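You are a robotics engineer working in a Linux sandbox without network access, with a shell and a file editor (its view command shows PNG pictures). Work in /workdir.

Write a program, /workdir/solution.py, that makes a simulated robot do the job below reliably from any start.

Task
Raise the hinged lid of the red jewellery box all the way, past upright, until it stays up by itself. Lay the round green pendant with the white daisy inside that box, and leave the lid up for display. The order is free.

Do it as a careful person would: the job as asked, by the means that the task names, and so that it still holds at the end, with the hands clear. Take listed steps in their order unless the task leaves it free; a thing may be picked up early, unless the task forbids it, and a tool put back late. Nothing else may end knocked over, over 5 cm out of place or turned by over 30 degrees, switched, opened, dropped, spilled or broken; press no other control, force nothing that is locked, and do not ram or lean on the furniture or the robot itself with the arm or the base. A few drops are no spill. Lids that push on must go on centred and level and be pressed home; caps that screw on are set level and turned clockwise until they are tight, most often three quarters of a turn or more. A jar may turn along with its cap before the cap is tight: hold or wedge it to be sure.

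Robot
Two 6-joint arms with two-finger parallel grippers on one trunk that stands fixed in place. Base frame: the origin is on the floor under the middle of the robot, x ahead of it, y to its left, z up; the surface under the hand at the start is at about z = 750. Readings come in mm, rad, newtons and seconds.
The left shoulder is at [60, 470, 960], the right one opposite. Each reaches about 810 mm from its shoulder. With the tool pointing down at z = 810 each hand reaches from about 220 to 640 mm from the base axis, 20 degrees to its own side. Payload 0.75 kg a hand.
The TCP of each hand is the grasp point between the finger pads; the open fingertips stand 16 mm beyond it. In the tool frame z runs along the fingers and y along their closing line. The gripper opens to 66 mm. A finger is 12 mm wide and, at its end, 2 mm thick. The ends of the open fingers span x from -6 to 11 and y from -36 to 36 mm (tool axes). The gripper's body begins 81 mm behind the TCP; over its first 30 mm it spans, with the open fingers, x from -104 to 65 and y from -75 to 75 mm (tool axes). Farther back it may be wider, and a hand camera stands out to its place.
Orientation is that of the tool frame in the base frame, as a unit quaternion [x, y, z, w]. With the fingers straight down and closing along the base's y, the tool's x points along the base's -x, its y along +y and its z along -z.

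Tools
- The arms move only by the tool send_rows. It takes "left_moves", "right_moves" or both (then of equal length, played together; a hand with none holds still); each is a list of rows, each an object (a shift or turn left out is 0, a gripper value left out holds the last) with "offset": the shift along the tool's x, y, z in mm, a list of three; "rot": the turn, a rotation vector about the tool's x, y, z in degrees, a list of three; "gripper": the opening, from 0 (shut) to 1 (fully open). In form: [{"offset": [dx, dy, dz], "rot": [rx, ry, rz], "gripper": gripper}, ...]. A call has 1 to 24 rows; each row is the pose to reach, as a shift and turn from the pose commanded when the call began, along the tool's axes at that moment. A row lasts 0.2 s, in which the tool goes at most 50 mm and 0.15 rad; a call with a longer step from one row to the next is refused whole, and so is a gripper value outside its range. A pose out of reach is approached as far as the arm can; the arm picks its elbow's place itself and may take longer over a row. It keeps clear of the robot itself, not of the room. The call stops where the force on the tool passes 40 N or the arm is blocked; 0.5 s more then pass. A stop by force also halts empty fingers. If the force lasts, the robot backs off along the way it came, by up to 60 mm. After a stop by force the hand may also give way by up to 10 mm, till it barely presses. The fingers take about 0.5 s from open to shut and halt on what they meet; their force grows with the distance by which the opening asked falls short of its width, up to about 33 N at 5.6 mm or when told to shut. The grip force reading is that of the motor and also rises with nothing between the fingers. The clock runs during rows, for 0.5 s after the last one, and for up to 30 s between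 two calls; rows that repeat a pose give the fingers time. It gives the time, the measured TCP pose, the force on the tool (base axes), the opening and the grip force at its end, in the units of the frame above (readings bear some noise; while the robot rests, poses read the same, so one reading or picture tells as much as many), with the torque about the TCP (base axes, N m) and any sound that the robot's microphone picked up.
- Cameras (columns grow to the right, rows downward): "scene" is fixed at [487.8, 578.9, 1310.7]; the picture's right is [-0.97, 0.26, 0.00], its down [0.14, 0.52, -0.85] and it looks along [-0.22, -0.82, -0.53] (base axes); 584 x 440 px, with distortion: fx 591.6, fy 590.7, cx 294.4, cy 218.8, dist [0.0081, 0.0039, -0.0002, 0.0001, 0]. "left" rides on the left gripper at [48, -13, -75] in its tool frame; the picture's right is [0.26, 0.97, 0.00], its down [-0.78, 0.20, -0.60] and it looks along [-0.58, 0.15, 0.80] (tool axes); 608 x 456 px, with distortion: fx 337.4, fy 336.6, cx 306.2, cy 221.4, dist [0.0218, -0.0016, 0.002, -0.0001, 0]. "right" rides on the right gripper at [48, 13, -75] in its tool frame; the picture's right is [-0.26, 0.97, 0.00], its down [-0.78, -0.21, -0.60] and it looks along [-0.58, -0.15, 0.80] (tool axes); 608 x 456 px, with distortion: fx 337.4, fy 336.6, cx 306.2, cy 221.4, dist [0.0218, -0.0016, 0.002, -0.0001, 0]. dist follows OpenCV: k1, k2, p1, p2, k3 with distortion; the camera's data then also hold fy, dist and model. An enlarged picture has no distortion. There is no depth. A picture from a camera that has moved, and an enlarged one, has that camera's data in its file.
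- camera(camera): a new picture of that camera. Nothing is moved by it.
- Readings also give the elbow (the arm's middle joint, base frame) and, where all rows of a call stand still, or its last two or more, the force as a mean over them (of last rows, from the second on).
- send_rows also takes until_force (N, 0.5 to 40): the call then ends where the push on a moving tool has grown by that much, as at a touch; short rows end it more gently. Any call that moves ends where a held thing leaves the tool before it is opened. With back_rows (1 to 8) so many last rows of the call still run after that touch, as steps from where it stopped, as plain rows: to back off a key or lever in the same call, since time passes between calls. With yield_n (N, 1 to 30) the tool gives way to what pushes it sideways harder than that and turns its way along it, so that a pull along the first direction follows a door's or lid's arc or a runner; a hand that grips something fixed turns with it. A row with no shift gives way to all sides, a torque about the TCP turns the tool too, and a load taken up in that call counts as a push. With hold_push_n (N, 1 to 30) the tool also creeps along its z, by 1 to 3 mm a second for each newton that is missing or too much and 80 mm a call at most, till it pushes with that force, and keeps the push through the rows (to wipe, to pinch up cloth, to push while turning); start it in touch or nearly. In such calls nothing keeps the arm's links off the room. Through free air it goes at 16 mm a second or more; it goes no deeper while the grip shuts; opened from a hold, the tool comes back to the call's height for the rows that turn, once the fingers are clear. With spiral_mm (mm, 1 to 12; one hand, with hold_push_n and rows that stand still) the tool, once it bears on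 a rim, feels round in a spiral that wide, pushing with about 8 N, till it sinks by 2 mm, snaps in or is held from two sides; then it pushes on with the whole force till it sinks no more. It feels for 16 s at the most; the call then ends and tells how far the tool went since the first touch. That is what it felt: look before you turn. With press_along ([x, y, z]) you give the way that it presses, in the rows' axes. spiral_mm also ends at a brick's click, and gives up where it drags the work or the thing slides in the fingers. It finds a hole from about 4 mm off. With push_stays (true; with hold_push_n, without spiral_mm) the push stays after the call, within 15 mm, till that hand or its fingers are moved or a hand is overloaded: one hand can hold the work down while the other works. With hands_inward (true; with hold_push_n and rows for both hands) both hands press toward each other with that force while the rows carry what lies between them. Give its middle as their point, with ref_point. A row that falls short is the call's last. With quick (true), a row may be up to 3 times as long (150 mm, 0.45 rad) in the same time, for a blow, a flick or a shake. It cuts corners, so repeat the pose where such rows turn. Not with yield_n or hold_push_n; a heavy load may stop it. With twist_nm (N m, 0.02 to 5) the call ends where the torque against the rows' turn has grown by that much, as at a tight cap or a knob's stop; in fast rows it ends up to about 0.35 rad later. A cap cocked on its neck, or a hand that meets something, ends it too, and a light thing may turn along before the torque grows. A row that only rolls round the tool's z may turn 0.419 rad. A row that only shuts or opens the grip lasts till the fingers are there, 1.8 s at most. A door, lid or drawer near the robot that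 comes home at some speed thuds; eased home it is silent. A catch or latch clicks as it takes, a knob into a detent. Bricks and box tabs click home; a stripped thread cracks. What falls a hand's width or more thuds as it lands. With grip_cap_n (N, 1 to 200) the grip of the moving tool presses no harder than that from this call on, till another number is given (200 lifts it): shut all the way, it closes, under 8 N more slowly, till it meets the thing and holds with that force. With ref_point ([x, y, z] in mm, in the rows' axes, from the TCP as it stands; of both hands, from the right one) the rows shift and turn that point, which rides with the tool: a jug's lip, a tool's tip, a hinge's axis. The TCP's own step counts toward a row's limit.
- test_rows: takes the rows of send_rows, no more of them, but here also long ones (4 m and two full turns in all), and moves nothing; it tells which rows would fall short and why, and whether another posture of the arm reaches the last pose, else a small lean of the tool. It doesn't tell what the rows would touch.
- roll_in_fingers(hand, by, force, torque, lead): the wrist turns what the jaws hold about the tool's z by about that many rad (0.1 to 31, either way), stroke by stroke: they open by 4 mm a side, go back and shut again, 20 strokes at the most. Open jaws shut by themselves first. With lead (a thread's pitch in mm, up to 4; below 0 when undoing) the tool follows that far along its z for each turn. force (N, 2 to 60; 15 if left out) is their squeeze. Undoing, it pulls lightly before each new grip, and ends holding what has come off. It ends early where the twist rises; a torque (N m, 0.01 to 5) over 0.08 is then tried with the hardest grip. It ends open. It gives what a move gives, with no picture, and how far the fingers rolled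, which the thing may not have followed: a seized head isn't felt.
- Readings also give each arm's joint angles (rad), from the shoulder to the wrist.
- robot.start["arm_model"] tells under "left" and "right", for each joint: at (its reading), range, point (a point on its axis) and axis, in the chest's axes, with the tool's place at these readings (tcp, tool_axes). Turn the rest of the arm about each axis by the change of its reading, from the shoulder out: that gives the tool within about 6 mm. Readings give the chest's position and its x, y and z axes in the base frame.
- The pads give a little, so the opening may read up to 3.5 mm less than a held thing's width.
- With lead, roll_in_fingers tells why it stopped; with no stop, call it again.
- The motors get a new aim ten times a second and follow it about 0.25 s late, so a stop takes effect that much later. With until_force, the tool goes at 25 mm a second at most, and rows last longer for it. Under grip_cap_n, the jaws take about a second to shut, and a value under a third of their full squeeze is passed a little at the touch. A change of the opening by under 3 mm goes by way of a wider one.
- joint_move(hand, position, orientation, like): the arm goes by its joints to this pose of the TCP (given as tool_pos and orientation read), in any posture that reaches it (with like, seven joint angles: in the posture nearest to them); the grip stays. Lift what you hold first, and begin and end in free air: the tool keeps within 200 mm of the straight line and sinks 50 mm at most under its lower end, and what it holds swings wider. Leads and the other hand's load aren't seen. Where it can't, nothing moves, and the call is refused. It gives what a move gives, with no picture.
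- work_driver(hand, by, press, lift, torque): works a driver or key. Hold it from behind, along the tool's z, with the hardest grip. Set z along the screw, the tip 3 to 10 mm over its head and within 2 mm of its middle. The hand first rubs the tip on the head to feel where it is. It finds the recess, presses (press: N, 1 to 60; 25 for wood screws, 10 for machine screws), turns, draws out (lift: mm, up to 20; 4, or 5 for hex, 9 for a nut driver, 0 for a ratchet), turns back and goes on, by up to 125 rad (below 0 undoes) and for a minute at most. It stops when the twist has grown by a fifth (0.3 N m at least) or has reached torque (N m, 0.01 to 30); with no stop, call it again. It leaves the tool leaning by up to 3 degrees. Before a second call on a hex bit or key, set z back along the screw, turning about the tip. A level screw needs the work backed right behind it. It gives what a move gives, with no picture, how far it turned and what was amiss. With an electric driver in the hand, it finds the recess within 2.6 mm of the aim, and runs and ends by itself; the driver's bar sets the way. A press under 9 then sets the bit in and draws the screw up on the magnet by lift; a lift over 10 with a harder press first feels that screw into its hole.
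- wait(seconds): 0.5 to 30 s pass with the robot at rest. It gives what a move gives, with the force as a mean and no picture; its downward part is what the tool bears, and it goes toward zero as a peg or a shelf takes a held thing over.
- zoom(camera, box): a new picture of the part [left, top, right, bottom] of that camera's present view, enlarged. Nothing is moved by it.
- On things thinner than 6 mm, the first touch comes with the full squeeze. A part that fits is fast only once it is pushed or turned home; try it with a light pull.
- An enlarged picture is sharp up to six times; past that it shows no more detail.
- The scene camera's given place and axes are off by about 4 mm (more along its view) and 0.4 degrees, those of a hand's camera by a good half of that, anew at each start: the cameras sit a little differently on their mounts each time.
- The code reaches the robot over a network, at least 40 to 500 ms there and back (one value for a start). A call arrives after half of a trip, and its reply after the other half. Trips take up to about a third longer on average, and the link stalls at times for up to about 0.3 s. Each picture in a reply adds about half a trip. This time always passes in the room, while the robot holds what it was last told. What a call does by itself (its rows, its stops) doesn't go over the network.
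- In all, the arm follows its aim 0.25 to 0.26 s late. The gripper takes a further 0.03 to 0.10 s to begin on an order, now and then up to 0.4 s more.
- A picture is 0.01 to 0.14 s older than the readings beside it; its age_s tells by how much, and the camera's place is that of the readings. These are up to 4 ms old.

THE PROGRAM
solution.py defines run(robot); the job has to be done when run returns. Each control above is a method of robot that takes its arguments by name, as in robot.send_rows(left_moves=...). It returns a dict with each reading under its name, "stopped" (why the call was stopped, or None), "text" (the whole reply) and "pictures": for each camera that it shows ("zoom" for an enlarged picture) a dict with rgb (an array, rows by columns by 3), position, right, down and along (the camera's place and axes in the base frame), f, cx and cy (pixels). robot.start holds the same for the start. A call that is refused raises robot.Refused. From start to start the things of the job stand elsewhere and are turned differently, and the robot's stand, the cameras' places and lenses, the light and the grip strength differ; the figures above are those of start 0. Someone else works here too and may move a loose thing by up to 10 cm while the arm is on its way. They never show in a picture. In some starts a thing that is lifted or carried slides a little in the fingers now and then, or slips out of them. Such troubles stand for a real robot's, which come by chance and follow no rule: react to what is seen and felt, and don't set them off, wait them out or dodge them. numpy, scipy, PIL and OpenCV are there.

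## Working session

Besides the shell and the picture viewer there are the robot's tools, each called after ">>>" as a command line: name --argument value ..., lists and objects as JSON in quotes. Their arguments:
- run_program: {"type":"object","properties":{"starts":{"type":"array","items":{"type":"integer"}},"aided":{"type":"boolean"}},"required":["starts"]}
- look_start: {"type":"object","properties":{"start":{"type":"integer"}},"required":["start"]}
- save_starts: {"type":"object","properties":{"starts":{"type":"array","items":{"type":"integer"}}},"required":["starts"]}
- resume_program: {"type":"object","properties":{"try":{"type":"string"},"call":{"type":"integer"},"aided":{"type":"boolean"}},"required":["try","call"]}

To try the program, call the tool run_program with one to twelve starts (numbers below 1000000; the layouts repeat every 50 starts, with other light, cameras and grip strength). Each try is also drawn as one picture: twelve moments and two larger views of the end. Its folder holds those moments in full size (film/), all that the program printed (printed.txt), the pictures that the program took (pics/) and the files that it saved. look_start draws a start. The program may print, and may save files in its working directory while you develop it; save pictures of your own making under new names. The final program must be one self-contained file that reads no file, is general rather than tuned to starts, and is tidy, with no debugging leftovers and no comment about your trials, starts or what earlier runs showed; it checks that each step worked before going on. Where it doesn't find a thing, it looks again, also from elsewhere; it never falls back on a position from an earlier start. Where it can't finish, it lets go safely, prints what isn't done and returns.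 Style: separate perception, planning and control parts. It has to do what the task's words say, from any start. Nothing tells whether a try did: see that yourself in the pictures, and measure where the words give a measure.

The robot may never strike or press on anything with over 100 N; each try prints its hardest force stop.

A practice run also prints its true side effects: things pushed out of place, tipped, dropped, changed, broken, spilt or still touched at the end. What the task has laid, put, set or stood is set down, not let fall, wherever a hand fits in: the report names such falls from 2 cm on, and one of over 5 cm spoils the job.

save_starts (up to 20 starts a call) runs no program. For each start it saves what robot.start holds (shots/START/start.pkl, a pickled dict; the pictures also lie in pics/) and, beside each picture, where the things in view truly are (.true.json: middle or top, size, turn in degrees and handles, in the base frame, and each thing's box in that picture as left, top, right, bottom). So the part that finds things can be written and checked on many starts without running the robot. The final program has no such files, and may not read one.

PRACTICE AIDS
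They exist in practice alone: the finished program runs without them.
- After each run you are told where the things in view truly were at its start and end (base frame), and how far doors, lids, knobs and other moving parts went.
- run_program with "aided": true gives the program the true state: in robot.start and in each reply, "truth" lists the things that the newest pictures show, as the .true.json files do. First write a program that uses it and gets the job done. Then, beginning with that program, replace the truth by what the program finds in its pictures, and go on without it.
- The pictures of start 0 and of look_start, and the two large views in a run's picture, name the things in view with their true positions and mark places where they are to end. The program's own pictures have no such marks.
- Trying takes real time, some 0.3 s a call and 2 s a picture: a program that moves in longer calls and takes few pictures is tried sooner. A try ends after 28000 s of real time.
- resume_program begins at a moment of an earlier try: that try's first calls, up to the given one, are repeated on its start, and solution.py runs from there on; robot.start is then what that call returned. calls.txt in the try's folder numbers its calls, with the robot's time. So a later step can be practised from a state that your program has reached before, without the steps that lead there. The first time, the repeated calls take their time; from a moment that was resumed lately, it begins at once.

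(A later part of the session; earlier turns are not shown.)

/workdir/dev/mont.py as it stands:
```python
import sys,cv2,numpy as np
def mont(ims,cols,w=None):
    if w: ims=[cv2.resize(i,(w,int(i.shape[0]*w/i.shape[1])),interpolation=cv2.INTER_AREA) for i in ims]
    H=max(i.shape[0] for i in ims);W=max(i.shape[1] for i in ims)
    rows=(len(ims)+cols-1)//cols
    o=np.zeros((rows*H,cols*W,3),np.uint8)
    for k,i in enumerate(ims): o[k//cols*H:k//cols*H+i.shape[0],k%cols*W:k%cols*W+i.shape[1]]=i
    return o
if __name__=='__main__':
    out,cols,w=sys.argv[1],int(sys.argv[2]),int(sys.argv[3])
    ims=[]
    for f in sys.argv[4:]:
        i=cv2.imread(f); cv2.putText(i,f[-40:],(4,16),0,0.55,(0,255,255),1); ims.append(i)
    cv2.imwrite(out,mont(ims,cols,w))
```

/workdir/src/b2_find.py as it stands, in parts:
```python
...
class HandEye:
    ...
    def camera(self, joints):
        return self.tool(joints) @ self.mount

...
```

>>> run_program --starts '[0,1,15,32]' --aided true

```text
start 0: the program ran to its end; ended at 101 s after 47 calls; force stops 0; side effects: none; picture: runs/008_start0/film.png
truly, at the start (base frame, mm): red jewellery box lid middle [439.0, 20.0, 788.0], turned to -0.0 degrees (shut 0.0, open 105.0); daisy pendant middle [300.0, -195.0, 751.0], turned 39.0 degrees; red jewellery box inside top [440.0, 20.0, 755.0], turned -90.0 degrees; red jewellery box middle [440.0, 20.0, 767.0], turned -90.0 degrees; flat paint brush middle [455.0, 235.0, 754.0], turned -98.0 degrees; resin brush middle [488.0, 235.0, 753.0], turned -94.0 degrees; fine paint brush middle [536.0, -220.0, 753.0], turned 117.0 degrees; half-painted pendant middle [500.0, -101.0, 751.0], turned -90.0 degrees; green paint jar lid middle [552.0, -197.0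, 755.0], turned -90.0 degrees; green paint jar middle [568.0, -170.0, 768.0], turned -98.0 degrees; blue paint jar lid middle [575.0, -375.0, 785.0], turned -80.0 degrees; mixing dish middle [590.0, 200.0, 763.0], turned -60.0 degrees; blue paint jar middle [575.0, -375.0, 768.0], turned -80.0 degrees; wooden liner brush middle [465.0, -445.0, 753.0], turned 103.0 degrees; red and white earring middle [647.0, -274.0, 751.0], turned 122.0 degrees; cotton bud middle [535.0, -460.0, 752.0], turned 70.0 degrees
truly, at the end (base frame, mm): red jewellery box lid middle [522.0, 21.0, 834.0], turned to 103.4 degrees (shut 0.0, open 105.0); daisy pendant middle [462.0, 24.0, 756.0], turned 10.0 degrees; red jewellery box inside top [455.0, 21.0, 755.0], turned -90.0 degrees; wooden liner brush middle [465.0, -445.0, 753.0], turned 103.0 degrees; flat paint brush middle [455.0, 235.0, 754.0], turned -98.0 degrees; cotton bud middle [535.0, -460.0, 752.0], turned 70.0 degrees; blue paint jar lid middle [575.0, -375.0, 785.0], turned -80.0 degrees; resin brush middle [488.0, 235.0, 753.0], turned -94.0 degrees; sponge middle [480.0, -600.0, 766.0]; blue paint jar middle [575.0, -375.0, 768.0], turned -80.0 degrees; cotton bud middle [558.0, -485.0, 752.0], turned 81.0 degrees; fine paint brush middle [536.0, -220.0, 753.0], turned 117.0 degrees; necklace middle [572.0, -562.0, 752.0], turned -90.0 degrees; green paint jar lid middle [552.0, -197.0, 755.0], turned -90.0 degrees; water glass middle [650.0, -465.0, 787.0], turned -90.0 degrees; green paint jar middle [568.0, -170.0, 768.0], turned -98.0 degrees
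truly, parts that move: red jewellery box lid turns from 0 (shut) to 105 (open) degrees: -0 at the start, -0 to 103.4 on the way, 103.4 at the end; banding wheel turns from 0 (shut) to 360 (open) degrees: -0 at the start, -0 to -0 on the way, -0 at the end
done

start 1: the program ran to its end; ended at 149 s after 101 calls; force stops 0; side effects: none; picture: runs/008_start1/film.png
truly, at the start (base frame, mm): red jewellery box lid middle [439.0, 70.0, 788.0], turned to -0.0 degrees (shut 0.0, open 105.0); daisy pendant middle [418.0, -143.0, 751.0], turned -15.0 degrees; red jewellery box inside top [440.0, 70.0, 755.0], turned -90.0 degrees; red jewellery box middle [440.0, 70.0, 767.0], turned -90.0 degrees; half-painted pendant middle [500.0, -51.0, 751.0], turned -90.0 degrees; flat paint brush middle [455.0, 285.0, 754.0], turned -98.0 degrees; fine paint brush middle [536.0, -170.0, 753.0], turned 117.0 degrees; green paint jar middle [568.0, -120.0, 768.0], turned -98.0 degrees; green paint jar lid middle [552.0, -147.0, 755.0], turned -90.0 degrees; resin brush middle [488.0, 285.0, 753.0], turned -94.0 degrees
truly, at the end (base frame, mm): red jewellery box lid middle [518.0, 67.0, 833.0], turned to 105.0 degrees (shut 0.0, open 105.0); daisy pendant middle [460.0, 58.0, 756.0], turned 21.0 degrees; red jewellery box inside top [450.0, 68.0, 755.0], turned -91.0 degrees; wooden liner brush middle [465.0, -395.0, 753.0], turned 103.0 degrees; flat paint brush middle [455.0, 285.0, 754.0], turned -98.0 degrees; pencil middle [430.0, 570.0, 754.0], turned -86.0 degrees; resin brush middle [488.0, 285.0, 753.0], turned -94.0 degrees; sponge middle [480.0, -550.0, 766.0]; cotton bud middle [535.0, -410.0, 752.0], turned 70.0 degrees; blue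 paint jar lid middle [575.0, -325.0, 785.0], turned -80.0 degrees; cotton bud middle [558.0, -435.0, 752.0], turned 81.0 degrees; blue paint jar middle [575.0, -325.0, 768.0], turned -80.0 degrees; necklace middle [572.0, -512.0, 752.0], turned -90.0 degrees; mixing dish middle [590.0, 250.0, 763.0], turned -60.0 degrees; fine paint brush middle [536.0, -170.0, 753.0], turned 117.0 degrees; water glass middle [650.0, -415.0, 787.0], turned -90.0 degrees
truly, parts that move: red jewellery box lid turns from 0 (shut) to 105 (open) degrees: -0 at the start, -0 to 105 on the way, 105 at the end; banding wheel turns from 0 (shut) to 360 (open) degrees: -0 at the start, -0 to -0 on the way, -0 at the end
the pendant is not where it was
stopped in row 8 (right hand): the held thing left the tool; the commanded pose is now the measured one
stopped in row 4 (left hand): the held thing left the tool; the commanded pose is now the measured one
done

start 15: the program ran to its end; ended at 253 s after 154 calls; force stops 0; side effects: none; picture: runs/008_start15/film.png
truly, at the start (base frame, mm): red jewellery box lid middle [389.0, 120.0, 788.0], turned to -0.0 degrees (shut 0.0, open 105.0); daisy pendant middle [216.0, -24.0, 751.0], turned 159.0 degrees; red jewellery box inside top [390.0, 120.0, 755.0], turned -90.0 degrees; flat paint brush middle [405.0, 335.0, 754.0], turned -98.0 degrees; half-painted pendant middle [450.0, -1.0, 751.0], turned -90.0 degrees; red jewellery box middle [390.0, 120.0, 767.0], turned -90.0 degrees; resin brush middle [438.0, 335.0, 753.0], turned -94.0 degrees; green paint jar middle [518.0, -70.0, 768.0], turned -98.0 degrees; fine paint brush middle [486.0, -120.0, 753.0], turned 117.0 degrees; green paint jar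 lid middle [502.0, -97.0, 755.0], turned -90.0 degrees; mixing dish middle [540.0, 300.0, 763.0], turned -60.0 degrees; blue paint jar lid middle [525.0, -275.0, 785.0], turned -80.0 degrees; yellow pendant middle [480.0, 560.0, 805.0], turned -90.0 degrees; banding wheel middle [480.0, 560.0, 798.0], turned to -0.0 degrees (shut 0.0, open 360.0)
truly, at the end (base frame, mm): red jewellery box lid middle [477.0, 109.0, 834.0], turned to 100.0 degrees (shut 0.0, open 105.0); daisy pendant middle [183.0, -103.0, 751.0], turned 169.0 degrees; flat paint brush middle [405.0, 335.0, 754.0], turned -98.0 degrees; wooden liner brush middle [415.0, -345.0, 753.0], turned 103.0 degrees; sponge middle [430.0, -500.0, 766.0]; resin brush middle [438.0, 335.0, 753.0], turned -94.0 degrees; cotton bud middle [485.0, -360.0, 752.0], turned 70.0 degrees; cotton bud middle [508.0, -385.0, 752.0], turned 81.0 degrees; necklace middle [522.0, -462.0, 752.0], turned -90.0 degrees; blue paint jar lid middle [525.0, -275.0, 785.0], turned -80.0 degrees; blue paint jar middle [525.0, -275.0, 768.0], turned -80.0 degrees; mixing dish middle [540.0, 300.0, 763.0], turned -60.0 degrees; water glass middle [600.0, -365.0, 787.0], turned -90.0 degrees; red jewellery box middle [413.0, 109.0, 767.0], turned -90.0 degrees; fine paint brush middle [486.0, -120.0, 753.0], turned 117.0 degrees; hair dryer switch middle [640.0, -574.0, 792.0], slid to -0.0 (shut 0.0, open 24.0)
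truly, parts that move: red jewellery box lid turns from 0 (shut) to 105 (open) degrees: -0 at the start, -0 to 105 on the way, 100 at the end; banding wheel turns from 0 (shut) to 360 (open) degrees: -0 at the start, -0 to -0 on the way, -0 at the end; hair dryer switch slides from 0 (shut) to 24 (open) mm: -0 at the start, -0 to -0 on the way, -0 at the end
the pendant has moved
the pendant is out of reach
the pendant is out of reach
the pendant is out of reach
the pendant is out of reach
the pendant is out of reach
the pendant is out of reach
the pendant is out of reach
the pendant is out of reach
the pendant is out of reach
the pendant is out of reach
NOT DONE

start 32: the program ran to its end; ended at 103 s after 60 calls; force stops 0; side effects: none; picture: runs/008_start32/film.png
truly, at the start (base frame, mm): red jewellery box lid middle [389.0, 20.0, 788.0], turned to -0.0 degrees (shut 0.0, open 105.0); daisy pendant middle [213.0, -195.0, 751.0], turned 138.0 degrees; red jewellery box inside top [390.0, 20.0, 755.0], turned -90.0 degrees; fine paint brush middle [486.0, -220.0, 753.0], turned 117.0 degrees; green paint jar middle [518.0, -170.0, 768.0], turned -98.0 degrees; green paint jar lid middle [502.0, -197.0, 755.0], turned -90.0 degrees; half-painted pendant middle [450.0, -101.0, 751.0], turned -90.0 degrees; red jewellery box middle [390.0, 20.0, 767.0], turned -90.0 degrees; blue paint jar lid middle [525.0, -375.0, 785.0], turned -80.0 degrees; flat paint brush middle [405.0, 235.0, 754.0], turned -98.0 degrees; blue paint jar middle [525.0, -375.0, 768.0], turned -80.0 degrees; resin brush middle [438.0, 235.0, 753.0], turned -94.0 degrees; wooden liner brush middle [415.0, -445.0, 753.0], turned 103.0 degrees; red and white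 earring middle [597.0, -274.0, 751.0], turned 122.0 degrees; cotton bud middle [485.0, -460.0, 752.0], turned 70.0 degrees; mixing dish middle [540.0, 200.0, 763.0], turned -60.0 degrees
truly, at the end (base frame, mm): red jewellery box lid middle [463.0, 16.0, 833.0], turned to 105.0 degrees (shut 0.0, open 105.0); daisy pendant middle [404.0, 27.0, 756.0], turned 19.0 degrees; red jewellery box inside top [395.0, 18.0, 755.0], turned -92.0 degrees; wooden liner brush middle [415.0, -445.0, 753.0], turned 103.0 degrees; flat paint brush middle [405.0, 235.0, 754.0], turned -98.0 degrees; blue paint jar lid middle [525.0, -375.0, 785.0], turned -80.0 degrees; cotton bud middle [485.0, -460.0, 752.0], turned 70.0 degrees; resin brush middle [438.0, 235.0, 753.0], turned -94.0 degrees; blue paint jar middle [525.0, -375.0, 768.0], turned -80.0 degrees; sponge middle [430.0, -600.0, 766.0]; cotton bud middle [508.0, -485.0, 752.0], turned 81.0 degrees; fine paint brush middle [486.0, -220.0, 753.0], turned 117.0 degrees; necklace middle [522.0, -562.0, 752.0], turned -90.0 degrees; green paint jar lid middle [502.0, -197.0, 755.0], turned -90.0 degrees; water glass middle [600.0, -465.0, 787.0], turned -90.0 degrees; mixing dish middle [540.0, 200.0, 763.0], turned -60.0 degrees
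truly, parts that move: red jewellery box lid turns from 0 (shut) to 105 (open) degrees: -0 at the start, -0 to 105 on the way, 105 at the end; banding wheel turns from 0 (shut) to 360 (open) degrees: -0 at the start, -0 to -0 on the way, -0 at the end
done
```

```bash
cd /workdir && cut -c1-150 runs/008_start15/trace.txt | head -48; echo ...; tail -32 runs/008_start15/trace.txt | cut -c1-150 | head -16
```

```text
jump right [285.2 -27.4 1056.5] [0.0 -0.4 0.9 -0.4 0.1 -0.0] 
follow right [279.1 -401.8 958.7] [0.9 1.8 1.3 0.1 -0.0 0.3] 66.00 [9.6 3.8 3.8] 303.05
jump left [328.8 254.3 1078.8] [0.3 0.7 -1.3 0.1 0.2 0.1] 
follow left [322.4 191.4 853.9] [0.7 0.8 1.1 0.0 -0.0 -0.1] 66.10 [1.7 -1.6 7.5] 357.07
look 0 left 10.40 [322.6 191.6 854.3]
box 0.84 0.72 1.73 -0.42 0 [0.7 0.0 0.0 -1.1 -0.2 -3.5 390.8 118.6 0.3 750.2] [0.0 0.0 -0.0 -0.0 0.0 -0.0]
leans [30.0 45.0 25.0]
follow left [310.6 115.9 805.8] [1.2 2.1 -0.4 0.3 -0.1 0.1] 66.10 [-3.3 12.7 4.5] 383.83
look 1 left 14.30 [311.9 116.1 806.0]
box 0.99 0.95 1.25 -0.25 73 [0.3 0.1 -0.1 -0.9 -0.2 -4.2 392.7 119.1 0.0 750.4] [-0.1 0.0 -0.4 0.1 -0.0 0.1]
follow left [334.4 117.6 784.9] [-0.3 1.4 -1.0 0.5 -0.1 -0.2] 44.20 [-6.0 11.6 5.8] 390.14
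look 2 left 16.90 [335.2 117.5 784.9]
box 0.97 0.90 0.61 -0.17 79 [0.2 0.2 -0.1 -0.9 -0.2 -4.4 392.8 119.5 -0.1 750.4] [0.1 -0.0 0.0 0.1 -0.0 0.0]
settle left [335.5 118.2 784.5] [0.2 1.4 -0.4 0.2 0.1 0.3]
settle left [335.8 119.1 784.1] [-0.1 0.4 -0.1 0.1 -0.0 0.1]
relax left [335.9 119.3 784.2] [0.2 0.4 -1.5]
gap left [336.3 119.0 784.2] 24.00 3.80 [1.0 -4.4 -0.3]
follow left [481.8 118.3 883.6] [0.8 0.5 0.1 0.1 -0.1 0.0] 24.00 [-14.4 13.4 -0.8] 499.47
gap left [482.5 117.6 884.5] 43.90 0.20 [-5.9 4.8 1.6]
follow left [441.9 117.6 896.6] [0.6 0.1 2.9 0.0 -0.1 -0.1] 43.80 [13.6 -15.2 -3.2] 477.26
follow left [325.4 192.7 853.6] [-1.5 -0.7 1.4 -0.0 0.1 -0.2] 65.90 [10.7 -11.2 -5.6] 357.89
look 3 left 38.90 [325.5 192.8 853.6]
box 0.96 0.97 1.31 97.58 97 [0.3 0.1 -0.2 -0.7 -0.1 -4.5 396.8 116.8 0.4 751.0] [-0.0 0.0 -0.2 -0.2 0.1 -0.0]
follow left [328.3 189.1 853.5] [-0.5 0.0 1.5 0.0 0.1 0.0] 65.90 [-9.1 10.3 0.1] 362.23
look 4 left 40.80 [329.0 189.0 853.8]
box 0.96 0.97 0.92 97.62 101 [0.3 0.0 -0.3 -0.5 -0.0 -4.5 396.6 116.2 0.5 751.4] [-0.0 -0.0 -0.2 -0.2 0.1 -0.0]
leans [30.0 45.0 25.0]
follow left [445.1 116.5 911.9] [0.5 0.1 0.6 0.2 -0.2 0.3] 65.90 [-10.5 14.8 -1.1] 474.55
look 5 left 44.50 [446.2 116.7 912.2]
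box 0.82 0.97 0.98 96.82 71 [0.4 0.1 -0.3 -0.4 0.1 -4.5 396.4 116.2 0.4 751.3] [-0.0 -0.0 0.1 0.0 0.1 0.1]
follow left [463.6 116.7 889.9] [0.7 -0.0 0.7 0.3 -0.4 -0.3] 43.70 [-11.7 10.7 1.4] 479.68
look 6 left 46.50 [464.3 116.4 890.3]
box 0.84 0.97 0.31 96.61 61 [0.4 0.1 -0.3 -0.4 0.1 -4.5 396.3 116.1 0.5 751.3] [-0.0 -0.0 0.1 -0.0 0.0 -0.0]
settle left [465.8 116.6 890.8] [-0.3 0.1 -0.1 -0.1 0.2 0.2]
relax left [465.6 116.0 890.5] [-1.0 1.3 -2.1]
gap left [465.2 115.3 889.8] 23.60 3.60 [7.0 -9.1 0.7]
follow left [485.5 114.3 885.4] [0.4 1.1 -1.0 0.3 -0.1 -0.2] 23.60 [-13.7 14.1 -0.3] 505.64
gap left [486.3 113.9 886.0] 44.20 0.00 [-2.3 2.8 4.4]
follow left [446.7 112.4 898.2] [-0.4 1.0 2.9 0.0 0.0 -0.0] 44.20 [12.9 -15.1 -3.8] 484.91
follow left [329.4 187.7 855.3] [-2.0 0.8 -0.3 0.2 -0.0 -0.3] 65.70 [9.8 -12.9 -5.5] 363.98
look 7 left 60.10 [329.4 187.9 854.6]
box 0.96 0.96 0.97 96.05 96 [0.4 0.0 -0.3 -0.3 0.1 -4.5 397.3 114.2 0.1 751.5] [-0.0 0.0 -0.1 -0.1 0.1 0.0]
follow left [329.7 185.8 857.3] [-1.1 1.0 -2.3 0.1 0.3 -0.1] 65.70 [-2.0 3.9 -6.6] 365.78
look 8 left 62.00 [330.0 185.5 857.4]
box 0.94 0.97 0.59 96.02 93 [0.4 0.0 -0.3 -0.2 0.2 -4.5 397.0 114.1 0.2 751.6] [0.0 -0.0 -0.2 -0.1 0.1 -0.0]
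leans [30.0 45.0 25.0]
follow left [442.7 113.8 913.9] [0.2 0.4 -0.7 0.2 -0.2 -0.1] 65.70 [-8.9 12.4 -1.0] 473.67
look 9 left 65.80 [443.3 113.5 913.9]
...
look 35 left 217.30 [338.2 180.0 853.2]
box 0.96 0.97 0.72 101.55 96 [0.4 -0.0 -0.2 0.4 0.5 -4.7 409.9 106.6 1.1 750.2] [-0.0 0.0 0.1 -0.1 0.0 -0.0]
plan left -162.05 20 15.97 [6.0 -4.0 5.0] -40 True
follow left [200.6 32.1 854.5] [0.2 3.0 0.5 -0.1 -0.1 -0.1] 65.90 [-5.2 15.6 -0.4] 431.94
look 36 left 220.50 [200.9 32.1 854.9]
pendant 1.00 0.70 [210.9 -23.0 753.3] [0.4 -0.0 -0.2 0.4 0.5 -4.7 409.9 106.7 1.0 750.3] [-0.0 -0.0 -0.4 0.1 -0.0 -0.0]
plan left -172.97 20 13.98 [6.0 -4.0 5.0] -40 True
follow left [208.9 -25.7 772.9] [-0.1 2.3 -0.9 0.2 0.2 0.0] 65.90 [1.9 -4.8 4.1] 533.13
look 37 left 227.70 [208.5 -25.7 772.7]
pendant 1.00 2.70 [193.9 -71.1 753.3] [0.5 0.2 -0.2 -0.0 0.3 -4.6 411.1 106.4 0.8 750.3] [-0.0 -0.0 -1.1 0.1 -0.3 -0.0]
FAIL the pendant has moved
follow left [210.0 -25.9 807.9] [-0.4 0.2 2.1 0.2 0.1 -0.5] 65.90 [-0.2 1.5 -8.7] 535.19
FAIL the pendant is out of reach
follow left [210.6 -26.3 830.9] [-0.5 0.4 2.0 0.1 0.2 0.0] 65.90 [-0.2 -1.0 -9.0] 537.97
FAIL the pendant is out of reach
follow left [211.2 -27.3 853.4] [-0.7 1.0 2.5 -0.0 0.0 0.1] 65.90 [-0.6 -0.3 -8.5] 542.87
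```

View /workdir/runs/008_start15/film.png

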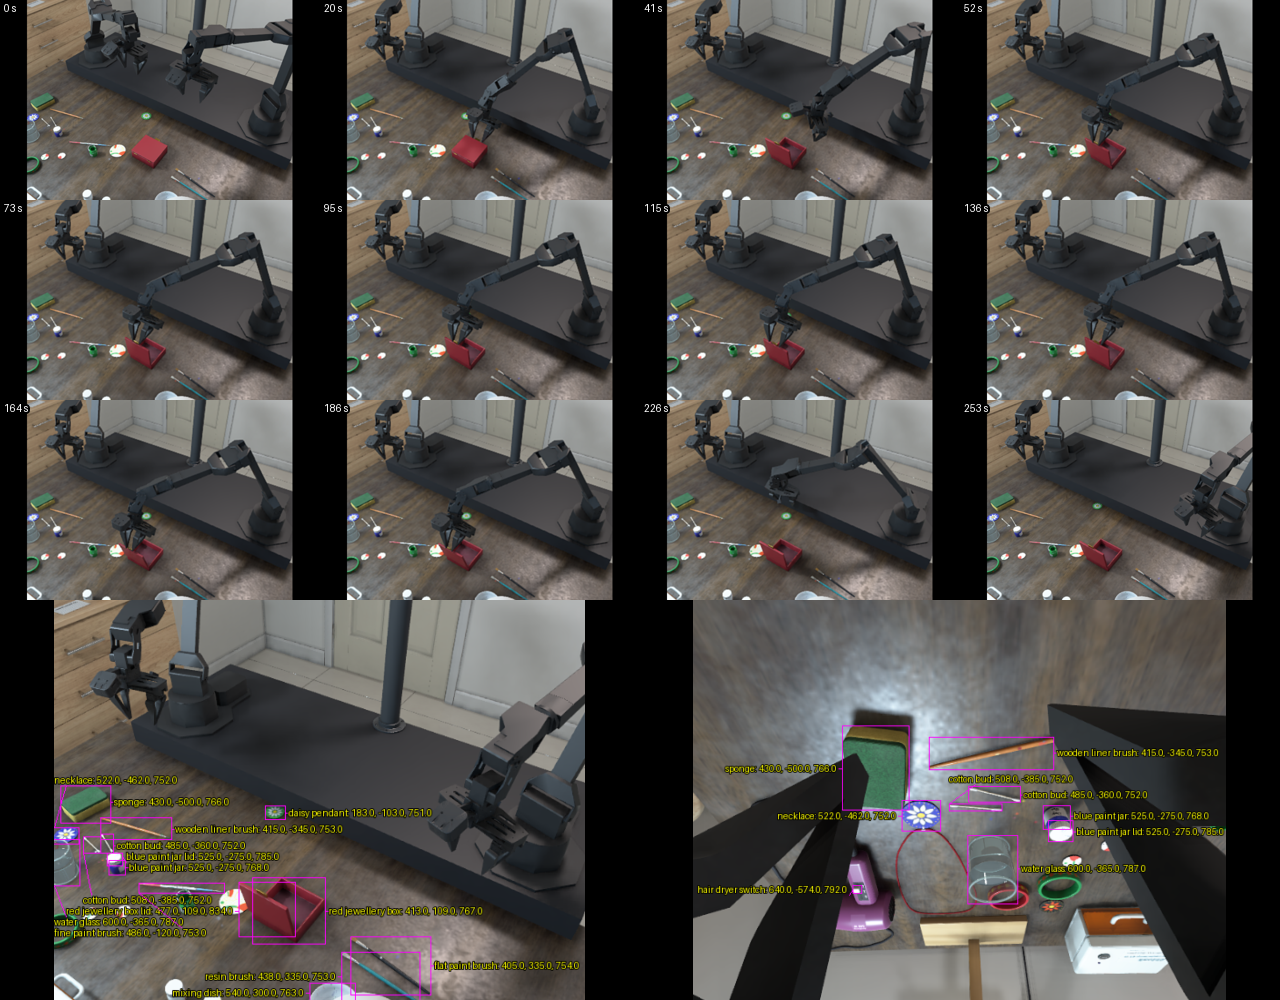

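```bash
cd /workdir && cat > dev/lk.py <<'E'
import pickle,sys,cv2,numpy as np
sys.path.insert(0,'dev')
run=sys.argv[1];cols=int(sys.argv[2]);ims=[]
for a in sys.argv[3:]:
    r,n=(a.split(':') if ':' in a else (run,a))
    d=pickle.load(open(f'runs/{r}/look{int(n):02d}.pkl','rb'))
    im=(255*(d['view']['rgb'].astype(np.float32).clip(0,255)/255)**0.75).astype(np.uint8)[...,::-1].copy()
    im=cv2.resize(im,(456,342),interpolation=cv2.INTER_AREA)
    cv2.putText(im,a,(5,20),0,0.6,(0,255,255),2);ims.append(im)
while len(ims)%cols: ims.append(ims[0]*0)
cv2.imwrite('dev/m.png',np.vstack([np.hstack(ims[i:i+cols]) for i in range(0,len(ims),cols)]))
E
python3 dev/lk.py 008_start15 3 0 2 3 6 36 37; head -18 runs/008_start15/calls.txt | tr '\n' ';'; grep -n -A12 -B3 -E "FAIL" runs/008_start1/trace.txt | cut -c1-170
```

```text
1 2.3 s joint_move;2 6.2 s send_rows;3 7.1 s joint_move;4 10.4 s send_rows;5 10.5 s camera;6 14.3 s send_rows;7 14.5 s camera;8 16.9 s send_rows;9 17.1 s camera;10 18.6 s send_rows;11 19.5 s send_rows;12 20.4 s send_rows;13 24.1 s send_rows;14 29.6 s send_rows;15 32.7 s send_rows;16 34.1 s send_rows;17 35.6 s send_rows;18 38.9 s send_rows;34-plan right 42.63 0 36.52 [-80.0 -150.0 0.0] 42.20 False
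35-follow right [416.4 -141.9 772.1] [-0.1 0.0 -1.4 -0.3 0.2 0.0] 66.10 [-14.5 -12.7 2.4] 487.49
36-look 6 right 53.00 [415.8 -142.4 771.6]
37:FAIL the pendant is not where it was
38-follow right [415.9 -141.6 809.8] [0.0 -0.8 0.2 -0.0 0.2 -0.0] 66.10 [-1.6 -2.6 -8.6] 490.69
39-follow right [335.5 -216.9 920.4] [-0.5 0.7 -0.4 -0.1 -0.2 0.0] 66.10 [10.6 11.0 -1.1] 375.17
40-look 7 right 57.00 [335.0 -217.8 920.1]
41-plan right 48.59 0 67.24 [-140.0 -180.0 0.0] 46.01 False
42-follow right [298.6 -198.8 857.6] [-1.2 -1.9 -2.6 0.1 -0.1 -0.1] 66.10 [1.3 0.2 5.9] 338.52
43-look 8 right 59.50 [297.8 -199.5 857.2]
44-pendant 1.00 0.33 [337.6 -157.1 753.9] [0.2 -0.1 0.0 0.5 -0.9 0.6 447.9 69.7 -0.3 750.9] [0.0 0.0 -0.2 -0.0 -0.0 -0.0]
45-plan right 48.39 0 67.69 [-140.0 -180.0 0.0] 46.01 False
46-follow right [339.5 -157.1 772.5] [-1.8 0.1 -1.6 -0.2 -0.1 -0.1] 66.10 [-10.9 -9.9 3.2] 423.60
47-look 9 right 62.30 [339.2 -157.2 772.6]
48-pendant 1.00 0.30 [339.1 -156.4 754.0] [0.3 -0.1 0.1 0.3 -1.0 0.7 448.0 70.0 -0.3 751.0] [0.0 -0.0 -0.0 -0.0 -0.0 0.0]
49-follow right [341.5 -155.4 757.7] [-2.2 -0.9 -1.7 -0.3 0.3 0.1] 59.10 [-5.4 -7.6 4.2] 424.34
--
69-left_elbow: [-11.7, 492.3, 1258.3]
70-right_tool_pos: [309.9, -109.5, 809.4]
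71-right_ori
72:FAIL stopped in row 8 (right hand): the held thing left the tool; the commanded pose is now the measured one
73-look 12 right 73.70 [306.9 -108.2 793.7]
74-gap right [306.9 -107.7 793.5] 29.20 0.00 [3.7 7.4 0.0]
75-follow right [309.6 -105.0 825.9] [-2.4 -2.4 -7.5 -0.9 0.8 -0.0] 29.20 [-1.6 -2.1 -9.3] 447.19
76-jump right [309.0 -106.1 828.6] [0.5 1.0 2.3 0.3 -0.1 -0.0] 
77-follow right [248.7 -195.3 918.3] [-1.2 -0.4 1.7 -0.1 -0.1 0.2] 65.70 [8.5 12.1 -2.9] 337.52
78-look 13 right 80.20 [248.0 -196.4 917.7]
79-plan left -67.05 20 32.03 [8.0 -8.0 5.0] -40 True
80-follow right [279.7 -400.3 959.9] [0.2 0.2 0.1 0.1 -0.2 0.0] 65.70 [1.6 2.2 -9.7] 305.12
81-follow left [378.7 142.8 851.7] [-0.8 -0.9 3.3 0.0 -0.1 0.1] 65.80 [-8.7 8.7 2.1] 428.06
82-look 14 left 86.50 [378.9 142.7 851.4]
83-box 0.97 0.97 0.86 105.70 99 [0.0 0.1 0.1 -1.2 1.7 1.4 445.9 68.3 -0.3 750.4] [0.0 0.0 -0.3 -0.1 0.1 -0.0]
84-follow left [280.5 -55.0 854.3] [1.4 0.6 0.7 0.4 -0.1 0.1] 65.80 [-7.7 20.3 -1.3] 537.09
--
112-left_elbow: [170.8, 342.6, 1217.0]
113-right_tool_pos: [281.3, -402.4, 979.8]
114-right_orientation: [-0.179, 0.983, 0.005, 0.038]
115:FAIL stopped in row 4 (left hand): the held thing left the tool; the commanded pose is now the measured one
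116-look 20 left 106.90 [374.0 127.0 815.0]
117-gap left [373.4 125.8 815.3] 28.80 0.00 [-2.9 2.0 0.0]
118-follow left [374.7 124.4 840.9] [-1.2 1.3 -0.5 0.5 0.3 -0.2] 28.80 [-1.4 1.1 -8.9] 401.04
119-jump left [374.1 125.0 844.7] [0.6 -0.5 1.1 -0.1 -0.1 0.1] 
120-follow left [301.1 205.0 918.5] [-0.5 0.7 1.5 -0.0 -0.0 -0.0] 66.10 [8.9 -11.3 -2.2] 359.70
121-look 21 left 113.80 [301.1 205.0 918.4]
122-plan left -47.72 20 21.44 [8.0 -8.0 5.0] -40 True
123-follow left [328.1 175.0 853.0] [-0.8 0.9 2.0 0.0 -0.3 0.2] 66.10 [-9.3 8.6 2.7] 372.64
124-look 22 left 116.00 [328.5 174.7 853.2]
125-pendant 1.00 0.83 [366.4 133.0 752.7] [0.1 0.0 0.4 -1.4 1.6 1.6 446.7 70.0 -0.7 749.7] [0.0 -0.0 -0.5 0.1 0.1 -0.0]
126-plan left -57.72 20 17.97 [8.0 -8.0 5.0] -40 True
127-follow left [368.9 131.1 772.5] [-1.3 -0.1 -1.1 0.2 0.1 -0.1] 66.10 [-7.2 5.9 7.0] 388.70
```

View /workdir/dev/m.png

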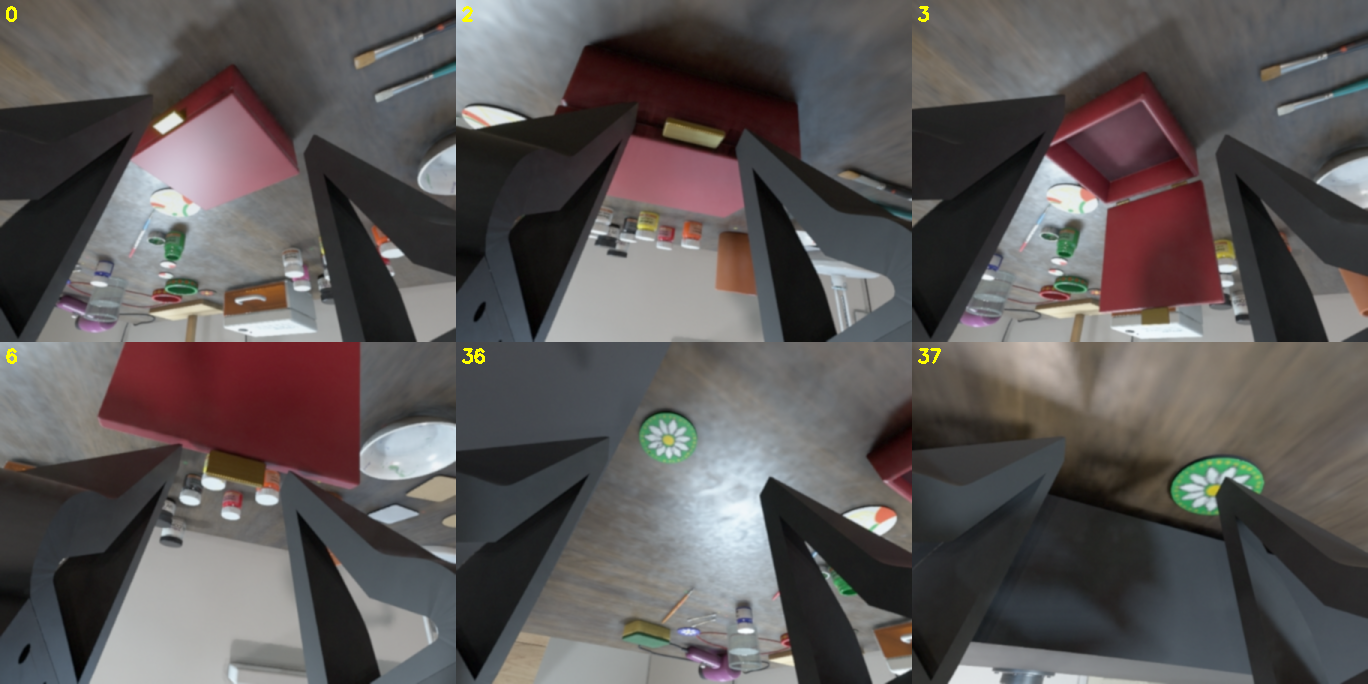

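```bash
cd /workdir && cat > solution.py <<'E'
import numpy as np
def run(robot):
    def show(tag):
        r=robot.zoom(camera='scene',box=[190,250,350,370])
        r=robot.camera(camera='left')
        print(tag,[(t['name'][-3:],t.get('centre'),{k:v for k,v in t.items() if k not in('name','centre','size','box','handles','shut_open')}) for t in r['truth'] if 'jewel' in t['name']])
    show('held')
    robot.send_rows(left_moves=[{'gripper':44/66}]*3,grip_cap_n=200)
    show('opened')
    robot.send_rows(left_moves=[{'offset':[30*k/4,0,-30.5*k/4]} for k in range(1,5)])
    show('back')
E
```

```text
(no output)
```

>>> resume_program --try "008_start15" --call 15 --aided true

```text
start 15: the program ran to its end; ended at 37 s after 8 calls; force stops 0; side effects: none; picture: runs/009_start15/film.png
truly, at the start (base frame, mm): red jewellery box lid middle [389.0, 120.0, 788.0], turned to -0.0 degrees (shut 0.0, open 105.0); daisy pendant middle [216.0, -24.0, 751.0], turned 159.0 degrees; red jewellery box inside top [390.0, 120.0, 755.0], turned -90.0 degrees; flat paint brush middle [405.0, 335.0, 754.0], turned -98.0 degrees; half-painted pendant middle [450.0, -1.0, 751.0], turned -90.0 degrees; red jewellery box middle [390.0, 120.0, 767.0], turned -90.0 degrees; resin brush middle [438.0, 335.0, 753.0], turned -94.0 degrees; green paint jar middle [518.0, -70.0, 768.0], turned -98.0 degrees; fine paint brush middle [486.0, -120.0, 753.0], turned 117.0 degrees; green paint jar lid middle [502.0, -97.0, 755.0], turned -90.0 degrees; mixing dish middle [540.0, 300.0, 763.0], turned -60.0 degrees; blue paint jar lid middle [525.0, -275.0, 785.0], turned -80.0 degrees; yellow pendant middle [480.0, 560.0, 805.0], turned -90.0 degrees; banding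 wheel middle [480.0, 560.0, 798.0], turned to -0.0 degrees (shut 0.0, open 360.0)
truly, at the end (base frame, mm): red jewellery box lid middle [453.0, 118.0, 836.0], turned to 92.6 degrees (shut 0.0, open 105.0); red jewellery box middle [395.0, 119.0, 767.0], turned -91.0 degrees; half-painted pendant middle [450.0, -1.0, 751.0], turned -90.0 degrees; green paint jar middle [518.0, -70.0, 768.0], turned -98.0 degrees; yellow paint jar lid middle [655.0, 128.0, 785.0], turned -68.0 degrees; mixing dish middle [540.0, 300.0, 763.0], turned -60.0 degrees; yellow paint jar middle [655.0, 128.0, 768.0], turned -68.0 degrees; resin brush middle [438.0, 335.0, 753.0], turned -94.0 degrees; wooden liner brush middle [415.0, -345.0, 753.0], turned 103.0 degrees; flat paint brush middle [405.0, 335.0, 754.0], turned -98.0 degrees; orange paint jar lid middle [664.0, 203.0, 785.0], turned -124.0 degrees; white paint jar lid middle [672.0, 55.0, 785.0], turned -98.0 degrees; green paint jar lid middle [502.0, -97.0, 755.0], turned -90.0 degrees; sponge middle [430.0, -500.0, 766.0]; orange paint jar middle [664.0, 203.0, 768.0], turned -124.0 degrees; white paint jar middle [672.0, 55.0, 768.0], turned -98.0 degrees
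truly, parts that move: red jewellery box lid turns from 0 (shut) to 105 (open) degrees: -0 at the start, -0 to 105 on the way, 92.6 at the end; banding wheel turns from 0 (shut) to 360 (open) degrees: -0 at the start, -0 to -0 on the way, -0 at the end
held [('lid', [465.0, 118.0, 833.0], {'moves': 'turns', 'axis': [0.01, 1.0, 0.0], 'pivot': [447.0, 118.0, 784.0], 'now': 105.0}), ('ide', None, {'top': [395.0, 119.0, 756.0], 'yaw': -90.0}), ('box', [395.0, 119.0, 768.0], {'yaw': -90.0, 'tilt': 1, 'foot_top_z': [750.0, 786.0]})]
opened [('lid', [465.0, 119.0, 833.0], {'moves': 'turns', 'axis': [0.01, 1.0, 0.0], 'pivot': [447.0, 119.0, 784.0], 'now': 105.0}), ('ide', None, {'top': [395.0, 119.0, 756.0], 'yaw': -91.0}), ('box', [396.0, 119.0, 768.0], {'yaw': -91.0, 'tilt': 1, 'foot_top_z': [750.0, 786.0]})]
back [('lid', [453.0, 118.0, 836.0], {'moves': 'turns', 'axis': [0.02, 1.0, 0.0], 'pivot': [446.0, 118.0, 784.0], 'now': 92.6}), ('ide', None, {'top': [395.0, 119.0, 755.0], 'yaw': -91.0}), ('box', [395.0, 119.0, 767.0], {'yaw': -91.0, 'tilt': 0, 'foot_top_z': [750.0, 784.0]})]
```

```bash
cd /workdir && ls runs/009_start15/pics/*.png; python3 dev/mont.py dev/m.png 3 520 $(ls runs/009_start15/pics/*zoom.png) $(ls runs/009_start15/pics/*left.png | tail -3)
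```

```text
runs/009_start15/pics/021_zoom.png
runs/009_start15/pics/022_left.png
runs/009_start15/pics/025_zoom.png
runs/009_start15/pics/026_left.png
runs/009_start15/pics/028_zoom.png
runs/009_start15/pics/029_left.png
```

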